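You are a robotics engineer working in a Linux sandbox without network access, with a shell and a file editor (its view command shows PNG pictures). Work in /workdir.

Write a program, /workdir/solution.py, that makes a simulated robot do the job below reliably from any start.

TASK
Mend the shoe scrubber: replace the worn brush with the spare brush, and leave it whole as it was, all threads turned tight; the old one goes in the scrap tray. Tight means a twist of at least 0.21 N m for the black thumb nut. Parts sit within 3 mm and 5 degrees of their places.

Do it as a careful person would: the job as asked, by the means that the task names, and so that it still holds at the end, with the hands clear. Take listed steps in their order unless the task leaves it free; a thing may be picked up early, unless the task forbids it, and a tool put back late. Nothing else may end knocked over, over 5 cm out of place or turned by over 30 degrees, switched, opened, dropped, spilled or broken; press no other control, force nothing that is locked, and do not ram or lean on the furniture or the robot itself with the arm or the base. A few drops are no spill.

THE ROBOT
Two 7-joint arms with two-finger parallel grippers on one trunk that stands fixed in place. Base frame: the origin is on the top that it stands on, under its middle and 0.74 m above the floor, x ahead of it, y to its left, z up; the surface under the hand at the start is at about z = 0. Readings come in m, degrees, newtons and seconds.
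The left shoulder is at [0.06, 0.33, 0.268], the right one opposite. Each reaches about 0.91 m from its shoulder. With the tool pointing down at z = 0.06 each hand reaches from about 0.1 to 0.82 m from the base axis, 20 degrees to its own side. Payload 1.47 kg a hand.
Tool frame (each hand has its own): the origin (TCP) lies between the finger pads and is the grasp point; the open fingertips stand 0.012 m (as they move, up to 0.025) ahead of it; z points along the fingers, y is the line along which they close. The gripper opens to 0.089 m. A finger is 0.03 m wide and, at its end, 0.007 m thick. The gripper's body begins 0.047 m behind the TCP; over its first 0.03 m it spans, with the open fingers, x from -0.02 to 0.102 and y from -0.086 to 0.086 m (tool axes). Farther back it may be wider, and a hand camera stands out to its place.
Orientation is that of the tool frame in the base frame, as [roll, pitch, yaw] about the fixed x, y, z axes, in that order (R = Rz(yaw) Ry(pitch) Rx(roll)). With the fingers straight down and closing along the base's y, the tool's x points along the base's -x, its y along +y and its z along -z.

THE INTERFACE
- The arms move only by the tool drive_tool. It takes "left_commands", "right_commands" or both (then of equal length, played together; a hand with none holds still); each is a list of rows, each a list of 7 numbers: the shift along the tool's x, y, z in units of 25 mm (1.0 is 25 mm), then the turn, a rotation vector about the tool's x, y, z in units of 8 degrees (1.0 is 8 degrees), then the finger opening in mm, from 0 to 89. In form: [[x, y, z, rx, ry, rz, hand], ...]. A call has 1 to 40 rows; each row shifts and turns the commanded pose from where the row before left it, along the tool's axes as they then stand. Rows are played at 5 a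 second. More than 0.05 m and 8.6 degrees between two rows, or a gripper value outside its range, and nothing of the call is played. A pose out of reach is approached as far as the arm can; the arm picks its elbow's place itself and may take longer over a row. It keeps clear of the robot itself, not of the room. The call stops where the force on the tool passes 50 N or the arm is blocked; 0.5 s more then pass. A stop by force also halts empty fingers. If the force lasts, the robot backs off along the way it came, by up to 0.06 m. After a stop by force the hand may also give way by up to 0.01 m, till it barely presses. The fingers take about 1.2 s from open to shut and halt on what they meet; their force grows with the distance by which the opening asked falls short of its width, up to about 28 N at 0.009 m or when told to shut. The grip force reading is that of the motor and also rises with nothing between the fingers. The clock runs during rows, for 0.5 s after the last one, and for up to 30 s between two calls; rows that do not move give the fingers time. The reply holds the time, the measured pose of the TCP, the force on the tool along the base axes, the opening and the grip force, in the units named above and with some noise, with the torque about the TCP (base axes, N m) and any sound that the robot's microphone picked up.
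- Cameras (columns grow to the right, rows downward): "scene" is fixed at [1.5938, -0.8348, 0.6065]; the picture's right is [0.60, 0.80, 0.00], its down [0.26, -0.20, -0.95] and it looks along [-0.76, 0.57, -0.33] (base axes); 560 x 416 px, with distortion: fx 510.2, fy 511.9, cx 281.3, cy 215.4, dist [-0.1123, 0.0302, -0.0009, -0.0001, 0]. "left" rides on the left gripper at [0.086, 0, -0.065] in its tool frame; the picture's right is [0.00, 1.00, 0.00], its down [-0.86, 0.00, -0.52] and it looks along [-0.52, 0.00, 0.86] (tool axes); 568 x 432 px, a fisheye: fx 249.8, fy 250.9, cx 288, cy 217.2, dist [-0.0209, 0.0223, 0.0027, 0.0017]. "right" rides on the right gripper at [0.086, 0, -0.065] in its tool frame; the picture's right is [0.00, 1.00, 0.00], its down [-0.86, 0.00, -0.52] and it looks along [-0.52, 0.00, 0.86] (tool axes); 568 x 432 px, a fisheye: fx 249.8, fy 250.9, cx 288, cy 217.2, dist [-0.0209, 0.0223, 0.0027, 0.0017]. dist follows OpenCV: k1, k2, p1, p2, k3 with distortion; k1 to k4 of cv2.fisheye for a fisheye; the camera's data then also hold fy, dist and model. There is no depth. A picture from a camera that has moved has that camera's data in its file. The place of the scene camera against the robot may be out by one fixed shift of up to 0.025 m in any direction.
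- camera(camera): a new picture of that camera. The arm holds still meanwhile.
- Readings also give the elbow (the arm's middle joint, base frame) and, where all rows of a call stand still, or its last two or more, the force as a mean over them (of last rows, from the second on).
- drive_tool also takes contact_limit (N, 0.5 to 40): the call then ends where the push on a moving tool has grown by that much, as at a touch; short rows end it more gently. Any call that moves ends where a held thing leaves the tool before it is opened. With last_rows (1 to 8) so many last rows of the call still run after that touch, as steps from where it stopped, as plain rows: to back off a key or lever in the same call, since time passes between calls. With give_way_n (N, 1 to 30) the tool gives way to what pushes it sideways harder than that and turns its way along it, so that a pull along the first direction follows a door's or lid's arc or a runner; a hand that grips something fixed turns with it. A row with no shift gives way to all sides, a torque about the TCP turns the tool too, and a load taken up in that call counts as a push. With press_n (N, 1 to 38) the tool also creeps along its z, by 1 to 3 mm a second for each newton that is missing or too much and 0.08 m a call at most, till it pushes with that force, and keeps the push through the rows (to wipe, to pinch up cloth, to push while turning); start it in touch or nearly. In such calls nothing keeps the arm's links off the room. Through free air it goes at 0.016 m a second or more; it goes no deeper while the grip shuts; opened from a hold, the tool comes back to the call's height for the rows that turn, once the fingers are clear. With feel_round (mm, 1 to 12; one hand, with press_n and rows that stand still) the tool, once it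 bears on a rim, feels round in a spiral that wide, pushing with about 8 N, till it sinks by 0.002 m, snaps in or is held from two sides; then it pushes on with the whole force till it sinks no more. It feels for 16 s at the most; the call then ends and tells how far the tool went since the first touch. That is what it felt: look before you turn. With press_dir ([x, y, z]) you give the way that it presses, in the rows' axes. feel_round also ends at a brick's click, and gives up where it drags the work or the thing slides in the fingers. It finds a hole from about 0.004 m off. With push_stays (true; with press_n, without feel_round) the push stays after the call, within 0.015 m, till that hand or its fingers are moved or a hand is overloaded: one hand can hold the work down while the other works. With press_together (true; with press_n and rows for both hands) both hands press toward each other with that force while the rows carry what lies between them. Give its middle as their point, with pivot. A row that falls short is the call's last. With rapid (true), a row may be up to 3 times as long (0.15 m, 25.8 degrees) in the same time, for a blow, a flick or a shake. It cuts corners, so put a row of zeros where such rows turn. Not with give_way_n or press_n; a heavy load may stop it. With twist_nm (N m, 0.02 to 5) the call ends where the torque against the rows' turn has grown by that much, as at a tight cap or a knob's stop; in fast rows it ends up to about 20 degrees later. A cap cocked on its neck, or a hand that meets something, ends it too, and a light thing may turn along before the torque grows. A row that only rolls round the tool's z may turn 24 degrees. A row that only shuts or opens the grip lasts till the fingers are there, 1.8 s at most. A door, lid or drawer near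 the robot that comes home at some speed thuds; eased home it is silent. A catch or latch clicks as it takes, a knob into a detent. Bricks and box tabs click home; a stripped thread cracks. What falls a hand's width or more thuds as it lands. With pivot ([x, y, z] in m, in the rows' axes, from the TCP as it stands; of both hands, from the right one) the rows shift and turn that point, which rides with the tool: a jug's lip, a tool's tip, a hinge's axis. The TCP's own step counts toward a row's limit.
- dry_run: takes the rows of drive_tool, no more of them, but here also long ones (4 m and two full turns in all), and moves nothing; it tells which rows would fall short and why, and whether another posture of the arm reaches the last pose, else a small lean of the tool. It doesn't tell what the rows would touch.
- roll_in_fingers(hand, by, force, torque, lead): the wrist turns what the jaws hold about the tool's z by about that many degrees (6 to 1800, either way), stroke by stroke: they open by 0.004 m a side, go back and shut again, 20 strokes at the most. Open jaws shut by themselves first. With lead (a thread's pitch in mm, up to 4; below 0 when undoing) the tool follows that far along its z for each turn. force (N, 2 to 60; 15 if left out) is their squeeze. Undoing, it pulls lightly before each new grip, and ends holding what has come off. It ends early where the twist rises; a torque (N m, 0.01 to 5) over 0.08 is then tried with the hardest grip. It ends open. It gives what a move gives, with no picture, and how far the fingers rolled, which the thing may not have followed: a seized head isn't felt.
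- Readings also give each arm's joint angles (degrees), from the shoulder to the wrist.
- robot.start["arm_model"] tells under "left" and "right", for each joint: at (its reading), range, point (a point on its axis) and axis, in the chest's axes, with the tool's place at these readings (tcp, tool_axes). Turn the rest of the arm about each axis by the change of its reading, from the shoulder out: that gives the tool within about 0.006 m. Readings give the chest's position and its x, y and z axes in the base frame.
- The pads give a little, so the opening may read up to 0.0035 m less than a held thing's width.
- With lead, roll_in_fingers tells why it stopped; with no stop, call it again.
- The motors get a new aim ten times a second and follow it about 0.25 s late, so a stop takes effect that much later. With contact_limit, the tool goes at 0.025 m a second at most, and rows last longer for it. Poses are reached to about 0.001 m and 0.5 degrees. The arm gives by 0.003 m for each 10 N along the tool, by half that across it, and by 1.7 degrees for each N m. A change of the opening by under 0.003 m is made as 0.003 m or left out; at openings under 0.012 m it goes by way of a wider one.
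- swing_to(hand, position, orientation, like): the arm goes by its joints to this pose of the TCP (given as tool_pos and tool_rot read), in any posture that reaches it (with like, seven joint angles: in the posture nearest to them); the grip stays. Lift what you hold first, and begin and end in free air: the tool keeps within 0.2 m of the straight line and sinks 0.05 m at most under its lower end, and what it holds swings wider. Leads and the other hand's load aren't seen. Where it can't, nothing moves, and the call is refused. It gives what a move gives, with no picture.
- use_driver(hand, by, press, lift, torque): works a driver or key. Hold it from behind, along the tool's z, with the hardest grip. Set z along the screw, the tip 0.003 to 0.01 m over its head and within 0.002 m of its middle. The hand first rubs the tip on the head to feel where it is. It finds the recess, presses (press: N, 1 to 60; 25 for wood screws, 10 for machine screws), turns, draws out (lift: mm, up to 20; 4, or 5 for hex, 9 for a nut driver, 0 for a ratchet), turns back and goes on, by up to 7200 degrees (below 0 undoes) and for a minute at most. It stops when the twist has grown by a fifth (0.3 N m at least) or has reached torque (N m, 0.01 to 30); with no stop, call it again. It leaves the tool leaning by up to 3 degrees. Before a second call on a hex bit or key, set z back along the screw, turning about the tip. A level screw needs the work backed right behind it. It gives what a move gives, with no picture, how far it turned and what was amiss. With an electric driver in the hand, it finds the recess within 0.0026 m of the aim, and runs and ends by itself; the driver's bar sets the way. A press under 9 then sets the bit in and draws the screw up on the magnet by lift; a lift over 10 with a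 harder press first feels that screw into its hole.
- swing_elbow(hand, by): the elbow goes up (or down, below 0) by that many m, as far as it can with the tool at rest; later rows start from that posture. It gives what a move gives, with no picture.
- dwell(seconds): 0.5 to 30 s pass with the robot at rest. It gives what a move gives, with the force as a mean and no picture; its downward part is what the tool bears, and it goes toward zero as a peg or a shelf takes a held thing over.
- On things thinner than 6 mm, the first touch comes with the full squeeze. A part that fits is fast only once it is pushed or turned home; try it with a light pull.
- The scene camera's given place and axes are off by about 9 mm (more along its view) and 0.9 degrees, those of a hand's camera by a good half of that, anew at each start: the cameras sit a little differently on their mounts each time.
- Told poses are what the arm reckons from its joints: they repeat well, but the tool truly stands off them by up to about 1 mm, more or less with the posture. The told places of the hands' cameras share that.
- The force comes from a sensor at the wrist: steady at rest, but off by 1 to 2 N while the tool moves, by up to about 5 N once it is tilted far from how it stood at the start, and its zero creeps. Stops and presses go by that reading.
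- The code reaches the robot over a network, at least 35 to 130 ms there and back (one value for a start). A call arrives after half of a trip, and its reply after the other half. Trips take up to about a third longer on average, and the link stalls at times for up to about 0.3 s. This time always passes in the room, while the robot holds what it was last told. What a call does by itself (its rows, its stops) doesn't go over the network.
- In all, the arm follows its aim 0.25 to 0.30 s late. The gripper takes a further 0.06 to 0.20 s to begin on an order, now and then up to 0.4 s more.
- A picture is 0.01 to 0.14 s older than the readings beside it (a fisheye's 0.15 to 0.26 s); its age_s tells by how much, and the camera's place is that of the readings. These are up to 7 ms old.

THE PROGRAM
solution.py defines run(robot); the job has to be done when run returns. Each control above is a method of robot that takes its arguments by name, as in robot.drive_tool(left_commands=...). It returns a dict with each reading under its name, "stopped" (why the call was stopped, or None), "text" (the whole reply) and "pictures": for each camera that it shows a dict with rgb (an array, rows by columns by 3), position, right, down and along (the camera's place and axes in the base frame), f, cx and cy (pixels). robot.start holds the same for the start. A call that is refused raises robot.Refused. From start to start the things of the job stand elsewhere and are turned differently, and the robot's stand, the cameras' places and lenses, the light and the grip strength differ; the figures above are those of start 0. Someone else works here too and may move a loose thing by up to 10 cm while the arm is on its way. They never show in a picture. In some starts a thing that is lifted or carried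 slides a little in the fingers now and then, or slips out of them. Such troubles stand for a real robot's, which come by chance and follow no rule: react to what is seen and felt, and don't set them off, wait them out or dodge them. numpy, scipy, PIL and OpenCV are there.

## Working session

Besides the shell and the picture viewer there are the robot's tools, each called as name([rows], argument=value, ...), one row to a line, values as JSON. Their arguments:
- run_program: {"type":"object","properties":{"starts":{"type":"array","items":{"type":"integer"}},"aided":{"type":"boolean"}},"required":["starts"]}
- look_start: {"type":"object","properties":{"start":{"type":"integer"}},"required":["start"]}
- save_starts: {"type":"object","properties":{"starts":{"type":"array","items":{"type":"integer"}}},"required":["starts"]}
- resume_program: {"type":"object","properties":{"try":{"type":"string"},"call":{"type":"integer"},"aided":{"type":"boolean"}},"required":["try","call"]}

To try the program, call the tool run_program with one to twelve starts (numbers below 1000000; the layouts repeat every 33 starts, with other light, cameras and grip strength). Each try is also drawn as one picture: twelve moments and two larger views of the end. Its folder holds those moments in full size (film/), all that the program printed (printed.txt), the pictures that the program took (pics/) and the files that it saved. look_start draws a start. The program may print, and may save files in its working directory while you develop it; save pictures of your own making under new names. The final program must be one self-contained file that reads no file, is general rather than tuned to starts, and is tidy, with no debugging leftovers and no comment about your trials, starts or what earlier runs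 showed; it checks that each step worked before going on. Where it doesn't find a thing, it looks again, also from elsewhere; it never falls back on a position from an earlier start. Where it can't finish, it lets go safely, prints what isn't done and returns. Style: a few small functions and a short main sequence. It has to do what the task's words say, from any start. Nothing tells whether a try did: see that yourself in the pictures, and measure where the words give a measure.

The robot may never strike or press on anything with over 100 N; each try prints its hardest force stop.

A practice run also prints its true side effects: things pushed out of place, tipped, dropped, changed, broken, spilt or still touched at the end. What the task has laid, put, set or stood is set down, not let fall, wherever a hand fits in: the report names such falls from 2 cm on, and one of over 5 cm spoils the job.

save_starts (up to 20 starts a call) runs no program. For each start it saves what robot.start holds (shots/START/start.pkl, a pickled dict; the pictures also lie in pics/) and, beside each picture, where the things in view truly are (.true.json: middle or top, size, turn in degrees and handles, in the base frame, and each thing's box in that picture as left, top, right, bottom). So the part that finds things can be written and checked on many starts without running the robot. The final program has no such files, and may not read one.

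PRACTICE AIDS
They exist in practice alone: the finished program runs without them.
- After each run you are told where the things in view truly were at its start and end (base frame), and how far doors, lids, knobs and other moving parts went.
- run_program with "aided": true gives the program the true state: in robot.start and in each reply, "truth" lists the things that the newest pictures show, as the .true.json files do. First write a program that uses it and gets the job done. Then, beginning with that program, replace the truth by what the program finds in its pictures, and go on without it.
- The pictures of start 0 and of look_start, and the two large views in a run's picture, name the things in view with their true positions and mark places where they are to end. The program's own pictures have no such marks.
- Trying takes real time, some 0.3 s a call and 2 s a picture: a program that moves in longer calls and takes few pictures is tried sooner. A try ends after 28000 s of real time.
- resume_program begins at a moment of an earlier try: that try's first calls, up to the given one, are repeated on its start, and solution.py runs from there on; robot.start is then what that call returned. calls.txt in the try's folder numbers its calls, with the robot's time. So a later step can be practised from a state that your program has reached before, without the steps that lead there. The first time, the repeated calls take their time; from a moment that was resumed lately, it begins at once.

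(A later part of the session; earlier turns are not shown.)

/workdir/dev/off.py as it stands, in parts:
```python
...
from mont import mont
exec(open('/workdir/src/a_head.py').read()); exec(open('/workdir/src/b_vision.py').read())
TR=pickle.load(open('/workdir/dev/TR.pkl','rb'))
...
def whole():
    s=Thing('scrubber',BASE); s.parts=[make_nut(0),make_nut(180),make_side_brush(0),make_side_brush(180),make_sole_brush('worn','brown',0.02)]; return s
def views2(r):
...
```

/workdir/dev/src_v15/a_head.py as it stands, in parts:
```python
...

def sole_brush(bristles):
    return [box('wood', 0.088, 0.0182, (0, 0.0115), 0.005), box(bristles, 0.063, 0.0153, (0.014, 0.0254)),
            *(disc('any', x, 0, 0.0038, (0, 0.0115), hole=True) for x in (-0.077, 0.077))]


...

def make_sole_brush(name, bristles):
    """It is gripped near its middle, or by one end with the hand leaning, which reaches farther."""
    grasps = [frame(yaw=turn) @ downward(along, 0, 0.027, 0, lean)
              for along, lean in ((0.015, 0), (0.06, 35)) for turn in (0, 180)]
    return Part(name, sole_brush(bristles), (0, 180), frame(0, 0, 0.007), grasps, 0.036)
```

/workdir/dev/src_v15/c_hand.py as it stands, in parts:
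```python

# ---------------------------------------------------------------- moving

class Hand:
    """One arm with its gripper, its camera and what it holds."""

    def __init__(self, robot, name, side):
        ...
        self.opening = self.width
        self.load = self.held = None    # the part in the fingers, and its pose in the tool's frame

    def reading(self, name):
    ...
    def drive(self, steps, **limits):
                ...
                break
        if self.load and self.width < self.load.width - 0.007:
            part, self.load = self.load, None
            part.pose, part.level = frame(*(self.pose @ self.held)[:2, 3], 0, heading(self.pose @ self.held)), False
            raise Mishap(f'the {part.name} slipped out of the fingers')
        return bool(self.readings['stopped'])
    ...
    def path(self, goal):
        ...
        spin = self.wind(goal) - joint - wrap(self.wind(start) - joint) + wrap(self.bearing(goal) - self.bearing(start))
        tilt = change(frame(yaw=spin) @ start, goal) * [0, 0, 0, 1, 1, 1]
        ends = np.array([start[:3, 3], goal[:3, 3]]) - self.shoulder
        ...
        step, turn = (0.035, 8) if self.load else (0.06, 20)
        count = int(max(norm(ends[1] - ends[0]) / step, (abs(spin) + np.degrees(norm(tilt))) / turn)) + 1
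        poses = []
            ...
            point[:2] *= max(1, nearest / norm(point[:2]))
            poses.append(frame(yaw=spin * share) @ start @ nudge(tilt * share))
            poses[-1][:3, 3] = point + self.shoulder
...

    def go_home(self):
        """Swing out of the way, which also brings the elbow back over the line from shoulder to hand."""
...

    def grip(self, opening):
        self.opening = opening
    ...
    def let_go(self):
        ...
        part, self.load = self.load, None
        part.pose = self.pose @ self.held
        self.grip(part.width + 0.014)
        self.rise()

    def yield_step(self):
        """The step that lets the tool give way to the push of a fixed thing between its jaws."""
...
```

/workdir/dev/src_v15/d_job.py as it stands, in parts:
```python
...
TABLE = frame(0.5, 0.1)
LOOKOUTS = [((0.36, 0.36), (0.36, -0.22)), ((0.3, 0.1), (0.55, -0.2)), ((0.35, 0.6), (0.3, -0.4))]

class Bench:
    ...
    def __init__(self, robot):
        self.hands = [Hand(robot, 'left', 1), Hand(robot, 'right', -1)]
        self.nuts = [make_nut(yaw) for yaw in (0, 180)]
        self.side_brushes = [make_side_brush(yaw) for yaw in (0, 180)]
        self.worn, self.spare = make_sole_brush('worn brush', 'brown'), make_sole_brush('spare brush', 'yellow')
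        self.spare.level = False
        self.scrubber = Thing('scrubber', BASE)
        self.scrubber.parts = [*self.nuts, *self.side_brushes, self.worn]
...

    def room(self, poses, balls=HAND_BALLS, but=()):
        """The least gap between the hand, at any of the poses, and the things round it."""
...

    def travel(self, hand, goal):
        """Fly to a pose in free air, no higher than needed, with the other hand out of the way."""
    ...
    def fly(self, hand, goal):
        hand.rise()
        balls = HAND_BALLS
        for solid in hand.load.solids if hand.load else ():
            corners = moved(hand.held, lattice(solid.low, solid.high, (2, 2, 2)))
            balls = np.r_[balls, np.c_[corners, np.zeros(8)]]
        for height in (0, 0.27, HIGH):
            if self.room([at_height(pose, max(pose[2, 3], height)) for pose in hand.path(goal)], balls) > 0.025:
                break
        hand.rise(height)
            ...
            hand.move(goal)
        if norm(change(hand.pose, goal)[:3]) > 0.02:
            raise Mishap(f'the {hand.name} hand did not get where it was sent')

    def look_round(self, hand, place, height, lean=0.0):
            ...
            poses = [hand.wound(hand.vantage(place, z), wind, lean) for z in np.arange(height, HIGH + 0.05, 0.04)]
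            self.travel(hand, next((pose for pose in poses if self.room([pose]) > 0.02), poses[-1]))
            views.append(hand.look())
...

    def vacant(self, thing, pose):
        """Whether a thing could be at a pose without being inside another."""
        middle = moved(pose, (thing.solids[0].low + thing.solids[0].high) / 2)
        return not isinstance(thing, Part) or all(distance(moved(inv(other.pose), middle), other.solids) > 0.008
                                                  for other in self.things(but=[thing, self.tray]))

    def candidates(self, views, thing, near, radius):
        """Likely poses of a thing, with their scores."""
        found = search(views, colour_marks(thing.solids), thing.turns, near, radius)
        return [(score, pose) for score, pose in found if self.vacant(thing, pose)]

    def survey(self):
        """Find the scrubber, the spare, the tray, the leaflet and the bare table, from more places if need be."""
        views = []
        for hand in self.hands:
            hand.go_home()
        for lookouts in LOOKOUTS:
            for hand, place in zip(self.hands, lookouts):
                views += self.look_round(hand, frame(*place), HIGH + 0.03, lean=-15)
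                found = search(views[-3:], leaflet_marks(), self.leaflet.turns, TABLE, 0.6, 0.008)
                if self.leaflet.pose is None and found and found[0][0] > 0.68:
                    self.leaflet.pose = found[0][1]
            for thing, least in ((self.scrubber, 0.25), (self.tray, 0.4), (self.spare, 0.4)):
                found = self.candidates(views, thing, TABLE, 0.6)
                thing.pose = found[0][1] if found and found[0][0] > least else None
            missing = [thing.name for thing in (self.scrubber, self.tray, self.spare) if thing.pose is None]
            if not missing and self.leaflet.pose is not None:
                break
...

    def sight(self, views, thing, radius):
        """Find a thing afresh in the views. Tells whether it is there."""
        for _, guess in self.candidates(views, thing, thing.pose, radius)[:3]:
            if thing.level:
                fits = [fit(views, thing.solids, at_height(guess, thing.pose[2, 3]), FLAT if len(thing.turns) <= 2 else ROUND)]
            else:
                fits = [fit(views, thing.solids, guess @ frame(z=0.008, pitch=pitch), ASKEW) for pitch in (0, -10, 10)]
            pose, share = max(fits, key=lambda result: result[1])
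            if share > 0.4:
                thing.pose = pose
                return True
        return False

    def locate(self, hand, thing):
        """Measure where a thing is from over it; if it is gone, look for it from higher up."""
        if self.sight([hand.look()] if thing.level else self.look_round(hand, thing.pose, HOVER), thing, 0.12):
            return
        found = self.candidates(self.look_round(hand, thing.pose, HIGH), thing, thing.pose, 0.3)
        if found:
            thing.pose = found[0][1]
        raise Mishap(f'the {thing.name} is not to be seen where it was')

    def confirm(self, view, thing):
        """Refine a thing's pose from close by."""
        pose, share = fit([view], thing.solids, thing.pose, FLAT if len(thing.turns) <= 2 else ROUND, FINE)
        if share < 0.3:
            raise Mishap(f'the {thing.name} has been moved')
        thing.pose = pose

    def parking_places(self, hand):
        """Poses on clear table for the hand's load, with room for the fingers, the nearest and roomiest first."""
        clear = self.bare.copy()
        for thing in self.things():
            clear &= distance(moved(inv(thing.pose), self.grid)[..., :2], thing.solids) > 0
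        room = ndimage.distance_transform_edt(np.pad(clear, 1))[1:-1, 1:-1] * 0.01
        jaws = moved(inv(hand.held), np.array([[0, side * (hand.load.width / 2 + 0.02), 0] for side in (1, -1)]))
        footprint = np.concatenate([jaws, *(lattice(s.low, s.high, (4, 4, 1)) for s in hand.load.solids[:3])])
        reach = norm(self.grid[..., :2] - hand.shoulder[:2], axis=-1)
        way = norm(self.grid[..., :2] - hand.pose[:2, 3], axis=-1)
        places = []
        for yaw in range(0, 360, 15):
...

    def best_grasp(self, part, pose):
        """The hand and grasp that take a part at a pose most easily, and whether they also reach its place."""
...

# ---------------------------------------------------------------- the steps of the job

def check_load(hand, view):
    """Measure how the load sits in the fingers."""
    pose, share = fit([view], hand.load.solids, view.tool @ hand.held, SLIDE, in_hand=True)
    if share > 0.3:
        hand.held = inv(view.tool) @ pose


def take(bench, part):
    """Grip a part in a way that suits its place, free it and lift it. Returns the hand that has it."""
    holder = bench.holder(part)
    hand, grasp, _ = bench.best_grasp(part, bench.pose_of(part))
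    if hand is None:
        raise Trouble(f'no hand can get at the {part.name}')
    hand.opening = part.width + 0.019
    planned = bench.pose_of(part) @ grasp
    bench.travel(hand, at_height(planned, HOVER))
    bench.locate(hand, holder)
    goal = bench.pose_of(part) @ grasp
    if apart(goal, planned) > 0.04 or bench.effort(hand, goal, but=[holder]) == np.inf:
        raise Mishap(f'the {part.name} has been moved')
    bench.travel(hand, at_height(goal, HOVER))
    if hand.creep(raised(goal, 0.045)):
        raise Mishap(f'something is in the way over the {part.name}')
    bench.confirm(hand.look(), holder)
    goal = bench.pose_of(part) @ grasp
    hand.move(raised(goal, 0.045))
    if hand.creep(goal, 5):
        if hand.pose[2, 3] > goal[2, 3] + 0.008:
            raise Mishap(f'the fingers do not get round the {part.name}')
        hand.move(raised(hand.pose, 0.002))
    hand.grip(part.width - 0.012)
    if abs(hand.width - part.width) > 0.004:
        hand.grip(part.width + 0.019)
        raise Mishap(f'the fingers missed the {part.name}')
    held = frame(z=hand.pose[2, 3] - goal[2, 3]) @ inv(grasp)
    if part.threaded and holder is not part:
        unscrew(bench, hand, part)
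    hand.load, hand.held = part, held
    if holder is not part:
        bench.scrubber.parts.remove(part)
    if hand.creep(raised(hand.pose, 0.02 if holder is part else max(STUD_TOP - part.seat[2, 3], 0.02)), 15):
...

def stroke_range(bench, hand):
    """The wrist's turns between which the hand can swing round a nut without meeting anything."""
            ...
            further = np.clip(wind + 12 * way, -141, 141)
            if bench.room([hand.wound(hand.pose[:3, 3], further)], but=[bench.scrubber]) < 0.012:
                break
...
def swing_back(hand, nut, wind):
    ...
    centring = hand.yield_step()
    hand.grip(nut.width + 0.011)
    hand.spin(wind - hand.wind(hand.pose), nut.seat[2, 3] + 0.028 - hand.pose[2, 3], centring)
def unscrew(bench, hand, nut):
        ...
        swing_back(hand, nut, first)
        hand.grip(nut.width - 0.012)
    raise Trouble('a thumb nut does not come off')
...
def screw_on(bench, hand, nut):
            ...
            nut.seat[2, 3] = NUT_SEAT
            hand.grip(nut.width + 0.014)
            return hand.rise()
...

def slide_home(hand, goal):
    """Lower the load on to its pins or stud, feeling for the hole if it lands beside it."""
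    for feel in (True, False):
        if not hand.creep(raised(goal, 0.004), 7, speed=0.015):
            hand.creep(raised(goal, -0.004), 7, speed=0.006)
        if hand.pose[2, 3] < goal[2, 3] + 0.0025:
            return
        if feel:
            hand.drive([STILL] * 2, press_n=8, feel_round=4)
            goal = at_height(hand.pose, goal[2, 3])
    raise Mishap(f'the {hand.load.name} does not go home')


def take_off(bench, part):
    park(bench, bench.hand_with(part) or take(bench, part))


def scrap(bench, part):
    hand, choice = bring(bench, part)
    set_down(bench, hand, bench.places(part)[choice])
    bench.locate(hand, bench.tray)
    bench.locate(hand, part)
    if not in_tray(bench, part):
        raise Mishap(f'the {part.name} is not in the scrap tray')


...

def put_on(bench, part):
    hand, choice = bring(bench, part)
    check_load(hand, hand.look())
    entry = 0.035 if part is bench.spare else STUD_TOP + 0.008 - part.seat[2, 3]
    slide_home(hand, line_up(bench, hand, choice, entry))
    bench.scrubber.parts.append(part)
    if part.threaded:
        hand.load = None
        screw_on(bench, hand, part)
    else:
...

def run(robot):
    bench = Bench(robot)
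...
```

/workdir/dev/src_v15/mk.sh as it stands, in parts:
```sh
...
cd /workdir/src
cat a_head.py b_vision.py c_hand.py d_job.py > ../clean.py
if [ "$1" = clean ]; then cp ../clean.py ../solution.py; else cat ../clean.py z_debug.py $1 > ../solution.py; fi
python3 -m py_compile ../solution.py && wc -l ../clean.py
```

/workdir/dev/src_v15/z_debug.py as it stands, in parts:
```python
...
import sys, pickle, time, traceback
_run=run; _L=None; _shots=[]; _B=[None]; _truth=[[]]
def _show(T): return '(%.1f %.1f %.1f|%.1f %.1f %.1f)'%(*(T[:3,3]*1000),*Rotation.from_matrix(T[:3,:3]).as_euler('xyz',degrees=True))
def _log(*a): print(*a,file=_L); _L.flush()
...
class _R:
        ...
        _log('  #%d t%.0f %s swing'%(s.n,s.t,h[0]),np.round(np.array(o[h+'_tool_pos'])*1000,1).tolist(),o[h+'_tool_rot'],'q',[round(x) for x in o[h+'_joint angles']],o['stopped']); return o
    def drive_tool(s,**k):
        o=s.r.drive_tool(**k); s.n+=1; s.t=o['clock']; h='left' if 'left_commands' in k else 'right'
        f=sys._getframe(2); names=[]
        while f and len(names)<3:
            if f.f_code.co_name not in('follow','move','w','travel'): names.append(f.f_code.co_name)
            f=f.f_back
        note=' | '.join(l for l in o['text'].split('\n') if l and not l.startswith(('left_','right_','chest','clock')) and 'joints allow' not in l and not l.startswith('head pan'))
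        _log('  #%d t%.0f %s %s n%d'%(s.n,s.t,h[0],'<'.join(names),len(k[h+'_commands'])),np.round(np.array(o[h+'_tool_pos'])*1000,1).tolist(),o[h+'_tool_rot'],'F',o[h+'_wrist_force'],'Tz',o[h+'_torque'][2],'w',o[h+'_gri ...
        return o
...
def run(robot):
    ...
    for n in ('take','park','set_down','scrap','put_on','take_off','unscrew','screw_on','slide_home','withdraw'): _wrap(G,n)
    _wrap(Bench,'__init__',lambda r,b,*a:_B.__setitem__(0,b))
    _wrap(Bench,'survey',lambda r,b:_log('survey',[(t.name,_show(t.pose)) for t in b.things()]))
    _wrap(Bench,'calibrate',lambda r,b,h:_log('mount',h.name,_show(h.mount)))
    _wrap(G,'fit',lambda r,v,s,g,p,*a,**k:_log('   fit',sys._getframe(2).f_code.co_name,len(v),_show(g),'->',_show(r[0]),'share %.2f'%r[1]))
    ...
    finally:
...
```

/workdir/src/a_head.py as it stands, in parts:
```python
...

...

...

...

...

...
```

```bash
cd /workdir/src; PYTHONPATH=.. python3 - <<'EOF'
from sub import *
f='a_head.py'
sub(f,"""def sole_brush(bristles, height=0.0254):
    return [box('wood', 0.088, 0.0182, (0, 0.0115), 0.005), box(bristles, 0.063, 0.0153, (0.014, height)),""",
"""def sole_brush(bristles):
    return [box('wood', 0.088, 0.0182, (0, 0.0115), 0.005),
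            box(bristles, 0.063, 0.016, (0.014, 0.029 if bristles == 'yellow' else 0.026)),""")
sub(f,"""def make_sole_brush(name, bristles, height):
    fallen = [(90, 0, height / 2, height), (-90, 0, height / 2, height), (180, 0, 0.013, 0.036)]""",
"""def make_sole_brush(name, bristles):
    fallen = [(90, 0, 0.015, 0.03), (-90, 0, 0.015, 0.03), (180, 0, 0.014, 0.036)]""")
sub(f,"sole_brush(bristles, height), (0, 180)","sole_brush(bristles), (0, 180)")

f='c_hand.py'
sub(f,"""        self.load = self.held = None    # the part in the fingers, and its pose in the tool's frame
""","""        self.load = self.grasp = None   # the part in the fingers, and how they took it
        self.span = None                # its width between them
        self.gripped = self.held = None     # its pose in the tool's frame when it was taken, and as last seen
""")
sub(f,"""        if self.load and self.width < self.load.width - 0.007:
            part, self.load = self.load, None
            part.pose, part.level = frame(*(self.pose @ self.held)[:2, 3], 0, heading(self.pose @ self.held)), False
""","""        if self.load and self.width < self.opening + 0.002:
            part, self.load = self.load, None
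            part.pose, part.level = frame(*(self.pose @ self.held)[:2, 3]), False
""")
sub(f,"        self.span = None                # its width between them\n","")
cut(f,"    def go_home(self):","    def grip(",'''    def swing(self, pose):
        """Go to a pose by the joints, which brings the elbow back to its usual place. Tells whether a way was found."""
        try:
            self.readings = self.robot.swing_to(hand=self.name, position=pose[:3, 3].tolist(), like=EASY_POSTURE,
                                                orientation=[180, 0, float(wrap(heading(pose) + 180))])
        except self.robot.Refused:
            return False
        return True

    def go_home(self):
        self.rise(HIGH)
        if not self.swing(self.home):
            self.follow(self.path(self.home), rapid=not self.load)
            self.swing(self.home)

''')
sub(f,"""        part.pose = self.pose @ self.held
        self.grip(part.width + 0.014)
        self.rise()
""","""        part.pose = self.pose @ self.held
        self.grip(self.width + 0.012)
        self.move(drawn_back(self.pose, 0.05), 0.06)
        self.rise()
""")
sub(f,"""# ---------------------------------------------------------------- moving
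""","""# ---------------------------------------------------------------- moving

EASY_POSTURE = [-75, -28, 0, 122, 0, 87, 0]

""")

f='d_job.py'
sub(f,"""        self.spare.level = False
""","""        self.spare.level = False
""")
cut(f,"    def room(self","    def travel(",'''    def gaps(self, poses, balls, but=()):
        """For each ball that rides on the tool, its least gap to the things round it at any of the poses."""
        middles = np.array([moved(pose, balls[:, :3]) for pose in poses])
        return np.min([distance(moved(inv(thing.pose), middles), thing.solids) for thing in self.things(but)],
                      axis=(0, 1)) - balls[:, 3]

    def effort(self, hand, pose, width=0.06, but=()):
        """How awkward and how cramped a pose is; infinite if the hand cannot come down to it."""
        strain, balls = hand.strain(pose), hand_balls(width)
        if strain == np.inf or (moved(pose, balls[:-8, :3])[:, 2] < balls[:-8, 3]).any():
            return np.inf
        gaps = self.gaps([pose, at_height(pose, max(HOVER, pose[2, 3]))], balls, but)
        if gaps[:-8].min() < 0:
            return np.inf
        return strain + (max(0.03 - gaps.min(), 0) / 0.012) ** 2 + 4000 * (0.001 - gaps).clip(0).sum()

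''')
sub(f,"""        balls = HAND_BALLS
        for solid in hand.load.solids if hand.load else ():
            corners = moved(hand.held, lattice(solid.low, solid.high, (2, 2, 2)))
            balls = np.r_[balls, np.c_[corners, np.zeros(8)]]
        for height in (0, 0.27, HIGH):
            if self.room([at_height(pose, max(pose[2, 3], height)) for pose in hand.path(goal)], balls) > 0.025:
""","""        balls = hand_balls()
        if hand.load:
            balls = np.r_[balls, np.pad(moved(hand.held, hand.load.skin[::3]), ((0, 0), (0, 1)))]
        for height in (0, 0.27, HIGH):
            if self.gaps([at_height(pose, max(pose[2, 3], height)) for pose in hand.path(goal)], balls).min() > 0.025:
""")
sub(f,"if self.room([pose]) > 0.02), poses[-1]))","if self.gaps([pose], hand_balls()).min() > 0.02), poses[-1]))")
cut(f,"    def vacant(","    def survey(",'''    def vacant(self, thing, pose):
        """Whether a thing could be at a pose without being inside another."""
        middle = np.r_[(thing.solids[0].low + thing.solids[0].high) / 2, 0.003]
        return not isinstance(thing, Part) or self.gaps([pose], middle[None], but=[thing, self.tray])[0] > 0

    def candidates(self, views, thing, near, radius, stance=np.eye(4)):
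        """Likely poses of a thing in a stance, with their scores."""
        found = search(views, colour_marks(placed(thing.solids, stance)), thing.turns, near, radius)
        return [(score, pose @ stance) for score, pose in found if self.vacant(thing, pose @ stance)]

    def guesses(self, views, part, near, radius):
        """Poses from which to begin fitting a part that may lie in any way, on the table or on other things."""
        for stance in part.stances:
            found = [candidate for height in (0.005, 0.03, 0.06, 0.09)
                     for candidate in self.candidates(views, part, near, radius, raised(stance, height))]
            for _ in range(2):
                if found:
                    best = max(found, key=lambda candidate: candidate[0])[1]
                    found = [candidate for candidate in found if apart(candidate[1], best) > 0.03]
                    yield from part.variations(best)

    def footing(self, part, pose):
        """How far a part at this pose would hang in the air or sink into the table."""
        lowest = moved(pose, part.skin)[:, 2].min()
        return min(abs(lowest), self.gaps([pose], np.pad(part.skin, ((0, 0), (0, 1))), but=[part]).min() - min(lowest, 0))

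''')
cut(f,"    def sight(","# ---------------------------------------------------------------- the steps",'''    def sight(self, views, thing, radius):
        """Find a thing afresh in the views. Tells whether it is there."""
        near = frame(*thing.pose[:2, 3], 0, heading(thing.pose))
        if thing.level:
            fits = (fit(views, thing.solids, at_height(guess, thing.pose[2, 3]), FLAT)
                    for _, guess in self.candidates(views, thing, near, radius)[:3])
        else:
            fits = sorted((fit(views, thing.solids, guess, ASKEW) for guess in self.guesses(views, thing, near, radius)),
                          key=lambda result: 20 * self.footing(thing, result[0]) - result[1])
        pose = next((pose for pose, share in fits if share > 0.4 and self.vacant(thing, pose)), None)
        if pose is None:
            return False
        thing.pose = pose
        if not thing.level and tilt(pose) < 4 and abs(pose[2, 3]) < 0.003:
            thing.pose, thing.level = frame(*pose[:2, 3], 0, heading(pose)), True
        return True

    def locate(self, hand, thing):
        """Measure where a thing is from over it; if it is gone, look for it from higher up and from elsewhere."""
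        if thing.level and self.sight([hand.look()], thing, 0.12):
            return
        thing.level = not isinstance(thing, Part)
        if self.sight(self.look_round(hand, thing.pose, HOVER), thing, 0.1):
            return
        views = self.look_round(hand, thing.pose, HIGH)
        for lookouts in LOOKOUTS:
            if self.sight(views, thing, 0.3 if len(views) == 3 else 0.6):
                break
            views = [view for hand, place in zip(self.hands, lookouts) for view in self.look_round(hand, frame(*place), HIGH)]
        raise Mishap(f'the {thing.name} is not to be seen where it was')

    def confirm(self, view, thing):
        """Refine a thing's pose from close by."""
        pose, share = fit([view], thing.solids, thing.pose, FLAT, FINE)
        if share < 0.3:
            raise Mishap(f'the {thing.name} has been moved')
        thing.pose = pose

    def nearest_hand(self, part):
        return min((hand for hand in self.hands if hand.calibrated),
                   key=lambda hand: apart(frame(*hand.vantage(part.pose, HOVER)), part.pose) + apart(hand.pose, part.pose) / 20)

    def parking_places(self, hand):
        """Poses on clear table for the hand's load, with room for the fingers, the nearest and roomiest first."""
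        part, clear = hand.load, self.bare.copy()
        for thing in self.things():
            clear &= distance(moved(inv(thing.pose), self.grid + [0, 0, 0.012]), thing.solids) > 0.009
        room = ndimage.distance_transform_edt(np.pad(clear, 1))[1:-1, 1:-1] * 0.01
        stance = part.resting(hand.grasp.tipped)
        jaws = moved(inv(hand.held), np.array([[0, side * (hand.width / 2 + 0.02), 0] for side in (1, -1)]))
        footprint = np.r_[moved(stance, np.r_[jaws, part.skin]), part.skin]
        reach = norm(self.grid[..., :2] - hand.shoulder[:2], axis=-1)
        way = norm(self.grid[..., :2] - hand.pose[:2, 3], axis=-1)
        places = []
        for yaw in range(0, 360, 15):
            shifts = np.round(moved(frame(yaw=yaw), footprint)[:, :2] / 0.01).astype(int)
            least = np.min([np.roll(room, -shift, (0, 1)) for shift in np.unique(shifts, axis=0)], axis=0)
            cost = way / 0.1 + (0.05 - least).clip(0) / (0.01 if hand.grasp.regular else 0.003) + ((reach - 0.42) / 0.2) ** 2
            cost[(least < 0.02) | (reach < 0.24) | (reach > 0.64)] = np.inf
            for i, j in np.argwhere((cost == ndimage.minimum_filter(cost, 5)) & (cost < np.inf)):
                pose = frame(*self.grid[i, j], yaw) @ stance
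                places.append((cost[i, j] + self.effort(hand, pose @ inv(hand.held), hand.width + 0.012), pose))
        return [pose for cost, pose in sorted(places, key=lambda place: place[0]) if cost < np.inf]

    def best_place(self, hand, part, grasp):
        """The effort of putting a part into the handiest of its places with this grasp, and that place's number."""
        if not grasp.regular:
            return np.inf, None
        return min((self.effort(hand, place @ grasp.pose, but=[part, self.host(part)]) + 0.02 * number, number)
                   for number, place in enumerate(self.places(part)))

    def best_grasp(self, part, pose, grasps):
        """The hand and grasp that take a part at a pose most easily, and whether they also reach its place."""
        options = []
        for hand in self.hands:
            for grasp in grasps:
                if hand.calibrated and tilt(pose @ grasp.pose) > 133:
                    taking = self.effort(hand, pose @ grasp.pose, grasp.width + 0.019, but=[self.holder(part)])
                    if taking < np.inf:
                        leaving = self.best_place(hand, part, grasp)[0]
                        detour = 20 + 0.15 * (180 - tilt(grasp.pose)) + 0.1 * tilt(grasp.tipped)
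                        options.append((taking + min(leaving, detour) + 10 * grasp.failures, hand, grasp, leaving < np.inf))
        return min(options, key=lambda option: option[0])[1:] if options else (None, None, False)


''')
cut(f,"def check_load(","def stroke_range(",'''def check_load(hand, view):
    """Measure how the load sits in the fingers."""
    pose, share = fit([view], hand.load.solids, view.tool @ hand.gripped, SLIDE, in_hand=True)
    if share > 0.3:
        hand.held = inv(view.tool) @ pose


def approach(bench, part):
    """Choose a hand and a grasp, and bring the open fingers to just over the part. Returns those two."""
    holder = bench.holder(part)
    if not holder.level:
        bench.locate(bench.nearest_hand(part), part)
    grasps = part.grasps + FAR_GRASPS * (part is bench.worn is holder and part.level)
    hand, grasp, _ = bench.best_grasp(part, bench.pose_of(part), grasps)
    if hand is None:
        raise Trouble(f'no hand can get at the {part.name}')
    hand.opening = grasp.width + 0.019
    planned = drawn_back(bench.pose_of(part) @ grasp.pose, 0.045)
    bench.travel(hand, at_height(planned, HOVER))
    if holder.level:
        bench.locate(hand, holder)
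    goal = drawn_back(bench.pose_of(part) @ grasp.pose, 0.045)
    if apart(goal, planned) > 0.04 or norm(change(planned, goal)[3:]) > 0.3:
        raise Mishap(f'the {part.name} has been moved')
    bench.travel(hand, at_height(goal, HOVER))
    if hand.creep(goal):
        grasp.failures += 1
        raise Mishap(f'something is in the way over the {part.name}')
    bench.confirm(hand.look(), holder)
    return hand, grasp


def take(bench, part):
    """Grip a part, free it and lift it. Returns the hand that has it."""
    hand, grasp = approach(bench, part)
    seated = part in bench.scrubber.parts
    goal = bench.pose_of(part) @ grasp.pose
    hand.move(drawn_back(goal, 0.045))
    if hand.creep(goal, 5):
        hand.move(drawn_back(hand.pose, 0.002))
    short = hand.pose[2, 3] - goal[2, 3]
    if short < 0.01:
        hand.grip(grasp.width - 0.016)
    if short >= 0.01 or abs(hand.width - grasp.width) > (0.004 if grasp.regular else 0.007):
        grasp.failures += 1
        hand.grip(grasp.width + 0.019)
        hand.move(drawn_back(hand.pose, 0.045))
        raise Mishap(f'the fingers did not get round the {part.name}')
    held = inv(drawn_back(goal, short)) @ bench.pose_of(part)
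    if seated and part.threaded:
        unscrew(bench, hand, part)
    if seated:
        bench.scrubber.parts.remove(part)
    hand.load, hand.grasp, hand.gripped, hand.held = part, grasp, held, held
    start = hand.pose
    if hand.creep(raised(start, max(part.entry * seated, 0.02)), 15):
        grasp.failures += 1
        hand.creep(start)
        hand.let_go()
        part.level = False
        raise Mishap(f'the {part.name} does not come away')
    hand.rise()
    return hand


def set_down(bench, hand, pose):
    """Lower the load till it rests at a pose, and let go of it."""
    part = hand.load
    bench.travel(hand, at_height(pose @ inv(hand.held), HOVER))
    check_load(hand, hand.look())
    goal = pose @ inv(hand.held)
    hand.move(at_height(goal, HOVER))
    doubt = 0.007 if hand.grasp.regular else 0.014
    touched = hand.creep(raised(goal, doubt), 5) or hand.creep(raised(goal, -doubt), 4, speed=0.008)
    if not touched or hand.pose[2, 3] > goal[2, 3] + doubt:
        bench.bare &= norm(bench.grid - pose[:3, 3], axis=-1) > 0.05
        raise Mishap(f'the {part.name} found no footing')
    if not hand.grasp.regular:
        hand.move(raised(hand.pose, 0.002))
    hand.let_go()
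    part.pose, part.level = pose, hand.grasp.regular


def park(bench, hand):
    """Put the load on clear table, where it can be taken again and brought to its place."""
    part = hand.load
    grasps = [grasp for grasp in part.grasps if grasp.regular] + FAR_GRASPS * (part is bench.worn)
    for pose in bench.parking_places(hand)[:80]:
        upright = frame(*pose[:2, 3], 0, np.degrees(np.arctan2(pose[1, 0], pose[0, 0])))
        if bench.best_grasp(part, upright, grasps)[2]:
            set_down(bench, hand, pose)
            return bench.locate(hand, part)
    raise Trouble(f'there is no room to put the {part.name} down')


def bring(bench, part):
    """Carry a part to over its place, changing the grip on the way if need be. Returns the hand and the place's number."""
    for _ in range(TRIES):
        hand = bench.hand_with(part) or take(bench, part)
        effort, choice = bench.best_place(hand, part, hand.grasp)
        if effort == np.inf:
            park(bench, hand)
            continue
        planned = at_height(bench.places(part)[choice] @ inv(hand.held), HOVER)
        aside = 0.12 if bench.host(part) is bench.tray else 0       # the load would hide the tray
        bench.travel(hand, min((planned @ frame(y=y) for y in (aside, -aside)), key=lambda pose: bench.effort(hand, pose)))
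        bench.locate(hand, bench.host(part))
        goal = bench.places(part)[choice] @ inv(hand.held)
        if apart(goal, planned) < 0.02 and abs(wrap(heading(goal) - heading(planned))) < 10:
            return hand, choice
    raise Trouble(f'the {part.name} cannot be brought to its place')


''')
sub(f,"if bench.room([hand.wound(hand.pose[:3, 3], further)], but=[bench.scrubber]) < 0.012:","if bench.gaps([hand.wound(hand.pose[:3, 3], further)], hand_balls(), [bench.scrubber]).min() < 0.012:")
s=open(f).read()
s=s.replace("nut.width + 0.011","NUT_WIDTH + 0.011").replace("nut.width - 0.012","NUT_WIDTH - 0.012").replace("nut.width + 0.014","NUT_WIDTH + 0.014")
open(f,'w').write(s)
cut(f,"def slide_home(","def scrap(",'''def slide_home(hand, goal):
    """Lower the load on to its pins or stud, feeling for the hole if it lands beside it. Tells whether it is home."""
    for tries_left in (2, 1, 0):
        if not hand.creep(raised(goal, 0.004), 7, speed=0.015):
            hand.creep(raised(goal, -0.004), 7, speed=0.006)
        short = hand.pose[2, 3] - goal[2, 3]
        if short < 0.0027 or not tries_left:
            return short < 0.0027
        if short > 0.6 * hand.load.entry:
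            hand.drive([STILL] * 2, press_n=8, feel_round=4)
        else:
            hand.drive([STILL] * 8, press_n=12)
        goal = at_height(hand.pose, goal[2, 3])


def take_off(bench, part):
    """Take a part off the scrubber and stand it on the table."""
    for _ in range(TRIES):
        park(bench, bench.hand_with(part) or take(bench, part))
        if part.level:
            return
    raise Trouble(f'the {part.name} does not stay upright')


''')
cut(f,"def put_on(","    bench.scrubber.parts.append",'''def put_on(bench, part):
    hand, choice = bring(bench, part)
    check_load(hand, hand.look())
    height = 0.035 if part is bench.spare else STUD_TOP + 0.008 - part.seat[2, 3]
    if not slide_home(hand, line_up(bench, hand, choice, height)):
        hand.creep(raised(hand.pose, height), 15)
        park(bench, hand)
        raise Mishap(f'the {part.name} did not go home')
''')
f='a_head.py'
sub(f,"STUD_TOP = 0.096\n","NUT_WIDTH = 0.031\nSTUD_TOP = 0.096\n")
s=open(f).read().replace("frame(x=shift, z=-0.02), 0.031,","frame(x=shift, z=-0.02), NUT_WIDTH,").replace("turn), 0.031), *fallen","turn), NUT_WIDTH), *fallen"); open(f,'w').write(s)
sub(f,"""        self.pose, self.width, self.tipped = pose, width, tipped
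""","""        self.pose, self.width, self.regular = pose, width, tipped is None
        self.tipped = np.eye(4) if self.regular else tipped
""")
sub(f,"""    def resting(self, turned):""",'''    def variations(self, pose):
        """Turns of a pose that the part's colours do not tell apart."""
        middle = frame(*moved(pose, self.skin).mean(0))
        if self.threaded:
            return [middle @ frame(yaw=yaw) @ inv(middle) @ pose for yaw in range(0, 360, 45 if 1 < tilt(pose) < 179 else 360)]
        axis = pose[:3, 0]
        return [middle @ nudge(np.r_[0, 0, 0, pitch * np.cross([0, 0, 1], axis)]) @ inv(middle) @ pose for pitch in (0, -0.2, 0.2)]

    def resting(self, turned):''')
EOF
sed -i "s/make_sole_brush('worn','brown',0.02)/make_sole_brush('worn','brown')/" ../dev/off.py; grep -n "turns" b_vision.py
```

```text
88:def search(views, marks, turns, near, radius, cell=0.005):
99:    yaws = heading(near) + (np.arange(-180, 180, 4 * len(turns)) / len(turns) if len(turns) <= 2 else np.zeros(1))
```

```bash
cd /workdir/src; PYTHONPATH=.. python3 - <<'EOF'
from sub import *
f='a_head.py'
cut(f,"def make_sole_brush(",None,'''def make_sole_brush(name, bristles):
    """It is gripped near its middle. The worn one may also be taken by one end with the hand leaning, which reaches farther."""
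    ways = [(0.015, 0), (0.06, 35)] if bristles == 'brown' else [(0.015, 0)]
    fallen = [(90, 0, 0.015, 0.03), (-90, 0, 0.015, 0.03), (180, 0, 0.014, 0.036)]
    grasps = [*(Grasp(frame(yaw=turn) @ downward(x, 0, 0.027, 0, lean), 0.036) for x, lean in ways for turn in (0, 180)),
              *(grasp for way in fallen for grasp in fallen_brush_grasps(*way))]
    return Part(name, sole_brush(bristles), (0, 180), frame(0, 0, 0.007), 0.011, (0, 90, 180), grasps)

''')
f='c_hand.py'
sub(f,"if self.load and self.width < self.opening + 0.002:","if self.load and (self.width < self.opening + 0.004 or 'left the tool' in str(self.readings['stopped'])):")
s=open(f).read().replace("tilt = change(frame(yaw=spin)","lean = change(frame(yaw=spin)").replace("np.degrees(norm(tilt))","np.degrees(norm(lean))").replace("nudge(tilt * share)","nudge(lean * share)"); open(f,'w').write(s)
f='d_job.py'
sub(f,"def best_grasp(self, part, pose, grasps):","def best_grasp(self, part, pose):")
sub(f,"""            for grasp in grasps:
                if hand.calibrated and tilt(pose @ grasp.pose) > 133:""","""            for grasp in part.grasps:
                if hand.calibrated and tilt(pose @ grasp.pose) > (179 if part in self.scrubber.parts else 133):""")
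sub(f,"detour = 20 +","detour = 40 +")
sub(f,"""    grasps = part.grasps + FAR_GRASPS * (part is bench.worn is holder and part.level)
    hand, grasp, _ = bench.best_grasp(part, bench.pose_of(part), grasps)""","""    hand, grasp, _ = bench.best_grasp(part, bench.pose_of(part))""")
sub(f,"""    grasps = [grasp for grasp in part.grasps if grasp.regular] + FAR_GRASPS * (part is bench.worn)
""","")
sub(f,"bench.best_grasp(part, upright, grasps)[2]","bench.best_grasp(part, upright)[2]")
sub(f,"""        if norm(change(hand.pose, goal)[:3]) > 0.02:
""","""        if norm(change(hand.pose, goal) / [1, 1, 1, 5, 5, 5]) > 0.02:
""")
cut(f,"    def sight(","    def confirm(",'''    def sight(self, views, thing, place, radius):
        """Find a thing afresh in the views, within some way of a place. Tells whether it is there."""
        near = frame(*place[:2, 3], 0, heading(thing.pose))
        if thing.level:
            fits = (fit(views, thing.solids, at_height(guess, thing.pose[2, 3]), FLAT)
                    for _, guess in self.candidates(views, thing, near, radius)[:3])
        else:
            fits = sorted((fit(views, thing.solids, guess, ASKEW) for guess in self.guesses(views, thing, near, radius)),
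                          key=lambda result: 20 * self.footing(thing, result[0]) - result[1])
        for pose, share in fits:
            if share > 0.4 and self.vacant(thing, pose):
                thing.pose = pose
                return True
        return False

    def locate(self, hand, thing):
        """Measure where a thing is from over it; if it is gone, look for it from higher up and from elsewhere."""
        if thing.level and self.sight([hand.look()], thing, thing.pose, 0.12):
            return
        thing.level = not isinstance(thing, Part)
        if self.sight(self.look_round(hand, thing.pose, HOVER), thing, thing.pose, 0.1):
            if tilt(thing.pose) < 4 and abs(thing.pose[2, 3]) < 0.003:
                thing.pose, thing.level = frame(*thing.pose[:2, 3], 0, heading(thing.pose)), True
            return
        for looker, place in [(hand, thing.pose), *self.lookouts]:
            if self.sight(self.look_round(looker, place, HIGH), thing, place, 0.3):
                raise Mishap(f'the {thing.name} is not where it was')
        raise Trouble(f'the {thing.name} cannot be found')

''')
sub(f,"""LOOKOUTS = [((0.36, 0.36), (0.36, -0.22)), ((0.3, 0.1), (0.55, -0.2)), ((0.35, 0.6), (0.3, -0.4))]""",
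"""LOOKOUTS = [(0.36, 0.36), (0.36, -0.22), (0.3, 0.1), (0.55, -0.2), (0.35, 0.6), (0.3, -0.4)]    # left and right by turns""")
sub(f,"""        self.nuts = [""","""        self.lookouts = [(self.hands[k % 2], frame(*place)) for k, place in enumerate(LOOKOUTS)]
        self.nuts = [""")
sub(f,"""        for lookouts in LOOKOUTS:
            for hand, place in zip(self.hands, lookouts):
                views += self.look_round(hand, frame(*place), HIGH + 0.03, lean=-15)""","""        for first in range(0, len(self.lookouts), 2):
            for hand, place in self.lookouts[first:first + 2]:
                views += self.look_round(hand, place, HIGH + 0.03, lean=-15)""")

f='z_debug.py'
sub(f,"""    def drive_tool(s,**k):
        o=s.r.drive_tool(**k); s.n+=1; s.t=o['clock']; h='left' if 'left_commands' in k else 'right'
""","""    def drive_tool(s,**k):
        h='left' if 'left_commands' in k else 'right'
        o=_hook[0](s,h,k) if _hook[0] else None
        if o is None: o=s.r.drive_tool(**k); s.n+=1
        s.t=o['clock']
""")
sub(f,"_truth=[[]]\n","_truth=[[]]; _hook=[None]\n")
sub(f,"note=' | '.join(l for l in o['text'].split('\\n') if l and not l.startswith(('left_','right_','chest','clock'))","note=' | '.join(l for l in o['text'].split('\\n') if l and not l.startswith(('left_','right_','chest','clock','stops so far'))")
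sub(f,"""lambda r,v,s,g,p,*a,**k:_log('   fit',""","""lambda r,v,s,g,p,*a,**k:p is ASKEW or _log('   fit',""")
sub(f,"""    _wrap(G,'search',lambda r,*a,**k:_log('   search',[(round(float(s),2),int(p[0,3]*1000),int(p[1,3]*1000),int(heading(p))) for s,p in r[:4]]))
""","")
sub(f,"""lambda r,b,v,t,rad:_log('   sight',t.name,r,_tr(t.name)))""","""lambda r,b,v,t,pl,rad:(_log('   sight',t.name,r,_show(t.pose),_tr(t.name)),_sights.append(dict(last=len(_shots),n=len(v),name=t.name,place=pl,radius=rad,ok=r,level=t.level,pose=t.pose,truth=_tr(t.name),state=_state(b),index=_all(b).index(t)))))""")
sub(f,"def run(robot):","""_sights=[]
def _all(b): return [b.stand,b.leaflet,b.scrubber,b.tray,b.worn,b.spare,*b.nuts,*b.side_brushes]
def _state(b): return dict(poses=[t.pose for t in _all(b)],parts=[_all(b).index(p) for p in b.scrubber.parts],loads=[h.load and _all(b).index(h.load) for h in b.hands])
def run(robot):""")
sub(f,"pickle.dump(_shots,open('shots.pkl','wb'));","pickle.dump(_shots,open('shots.pkl','wb')); pickle.dump(_sights,open('sights.pkl','wb'));")
sub(f,"""    _wrap(Bench,'__init__',""","""    _wrap(G,'approach',lambda r,b,p:_log('   grasp',p.name,r[0].name,_show(r[1].pose),'regular' if r[1].regular else 'tipped '+_show(r[1].tipped)))
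    _wrap(Bench,'__init__',""")
EOF
cat > p10.py <<'EOF'

# forced drops
_D=dict(rng=None,left=0,when=None,lift=None,count={},maxper=1,tilt=70,prob=0.6,stop=True)
def _dropper(s,h,k):
    b=_B[0]; hand=[x for x in b.hands if x.name==h][0]; D=_D
    if D['rng'] is None: D['rng']=np.random.default_rng(int(abs(hash(s.start['pictures']['left']['rgb'].sum()))))
    rng=D['rng']
    if not hand.load or not hand.grasp.regular: return
    names=[]; f=sys._getframe(1)
    while f: names.append(f.f_code.co_name); f=f.f_back
    if 'withdraw' in names: return
    if D['lift'] is not hand.gripped:
        D['lift']=hand.gripped; n=D['count'].get(id(hand.load),0)
        D['when']=('rise' if rng.random()<.3 else 'fly') if n<D['maxper'] and rng.random()<D['prob'] else None
    rows=k[h+'_commands']
    if D['when'] and D['when'] in names[:5] and len(rows)>3:
        D['count'][id(hand.load)]=D['count'].get(id(hand.load),0)+1
        cut=int(len(rows)*(rng.uniform(.6,1) if D['when']=='rise' else rng.uniform(.3,1))); w=rows[0][6]
        extra=[]
        if D['when']=='fly':
            ang=rng.uniform(0,D['tilt']); ax=rng.uniform(0,6.28) if hand.load.threaded else rng.choice([0,np.pi])+rng.normal()*.15
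            n=int(ang/8)+1; extra=[[0,0,0,np.cos(ax)*ang/8/n,np.sin(ax)*ang/8/n,0,w]]*n
        D['when']=None
        s.r.drive_tool(**{h+'_commands':(rows[:max(cut,1)]+extra)[:40]})
        s.r.drive_tool(**{h+'_commands':[[0,0,0,0,0,0,min(w+40,89)]]*4})
        o=s.r.drive_tool(**{h+'_commands':[[0,0,0,0,0,0,w]]*8+[[0,0,0,-r[3],-r[4],0,w] for r in extra]}); s.n+=3
        o['stopped']='the held thing left the tool'; _log('DROP',hand.load.name,'tilt',len(extra)*8)
        return o
_hook[0]=_dropper
_put_on=put_on
def put_on(bench,part):
    if _D['stop'] and part is not bench.spare: raise Trouble('probe ends')
    return _put_on(bench,part)
EOF
./mk.sh p10.py; cd ..; cat dev/t6.py
```

```text
1202 ../clean.py
import pickle,time,sys
exec(open('/workdir/clean.py').read())
TR=pickle.load(open('/workdir/dev/TR.pkl','rb'))
class RB: pass
for st in range(33):
    r=RB(); r.start=pickle.load(open(f'/workdir/shots/{st}/start.pkl','rb')); b=Bench(r); T=TR[st]; t0=time.time()
    def P(n,z=0): c,y,_=T[n][0]; return frame(c[0],c[1],z,y)
    b.scrubber.pose=P('shoe scrubber base'); b.tray.pose=P('scrap'); b.leaflet.pose=P('shoe scrubber leaflet'); b.spare.pose=P('spare brush',0.008)
    b.bare=(b.grid[...,0]>0.08)&(b.grid[...,1]>-0.38)&(b.grid[...,1]<(0.42 if st in(0,8) else 0.7))&(b.grid[...,0]<0.75)
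    if 'brush rest' in T: b.bare&=distance(moved(inv(P('brush rest')),b.grid)[...,:2],[box(None,.1,.035,(0,1))])>0
    out=[]
    for p in b.nuts+b.side_brushes+[b.worn,b.spare]:
        h,g,ok=b.best_grasp(p,b.pose_of(p))
        if h is None: out.append('NONE'); continue
        tool=b.pose_of(p)@g; s='%s%.1f'%(h.name[0],b.effort(h,tool,but=[b.holder(p)]))
        h.readings=dict(h.readings); h.readings[h.name+'_tool_pos']=tool[:3,3]; h.readings[h.name+'_tool_rot']=Rotation.from_matrix(tool[:3,:3]).as_euler('xyz',degrees=True)
        if p.threaded: s+=str(np.round(stroke_range(b,h)).astype(int)) if np.ptp(stroke_range(b,h))<280 else ''
        if p in b.scrubber.parts: b.scrubber.parts.remove(p)
        h.load,h.held=p,inv(g)
        if p not in (b.worn,b.spare) or not ok:
            pl=b.parking_places(h); k=next((k for k,q in enumerate(pl[:60]) if b.best_grasp(p,q)[2]),None)
            if k is None: s+='NOPARK'
            else: p.pose=pl[k]; s+='>%d(%.2f,%.2f)'%(k,*pl[k][:2,3])
        else: s+='>%.1f'%b.best_place(h,p,g)[0]
        h.load=None; out.append(s)
    print(st,'%.0fs'%(time.time()-t0),' '.join(out), np.round(b.hands[0].white-b.hands[0].white[1],2),np.round([b.hands[0].white[1],b.hands[1].white[1]],2))
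```

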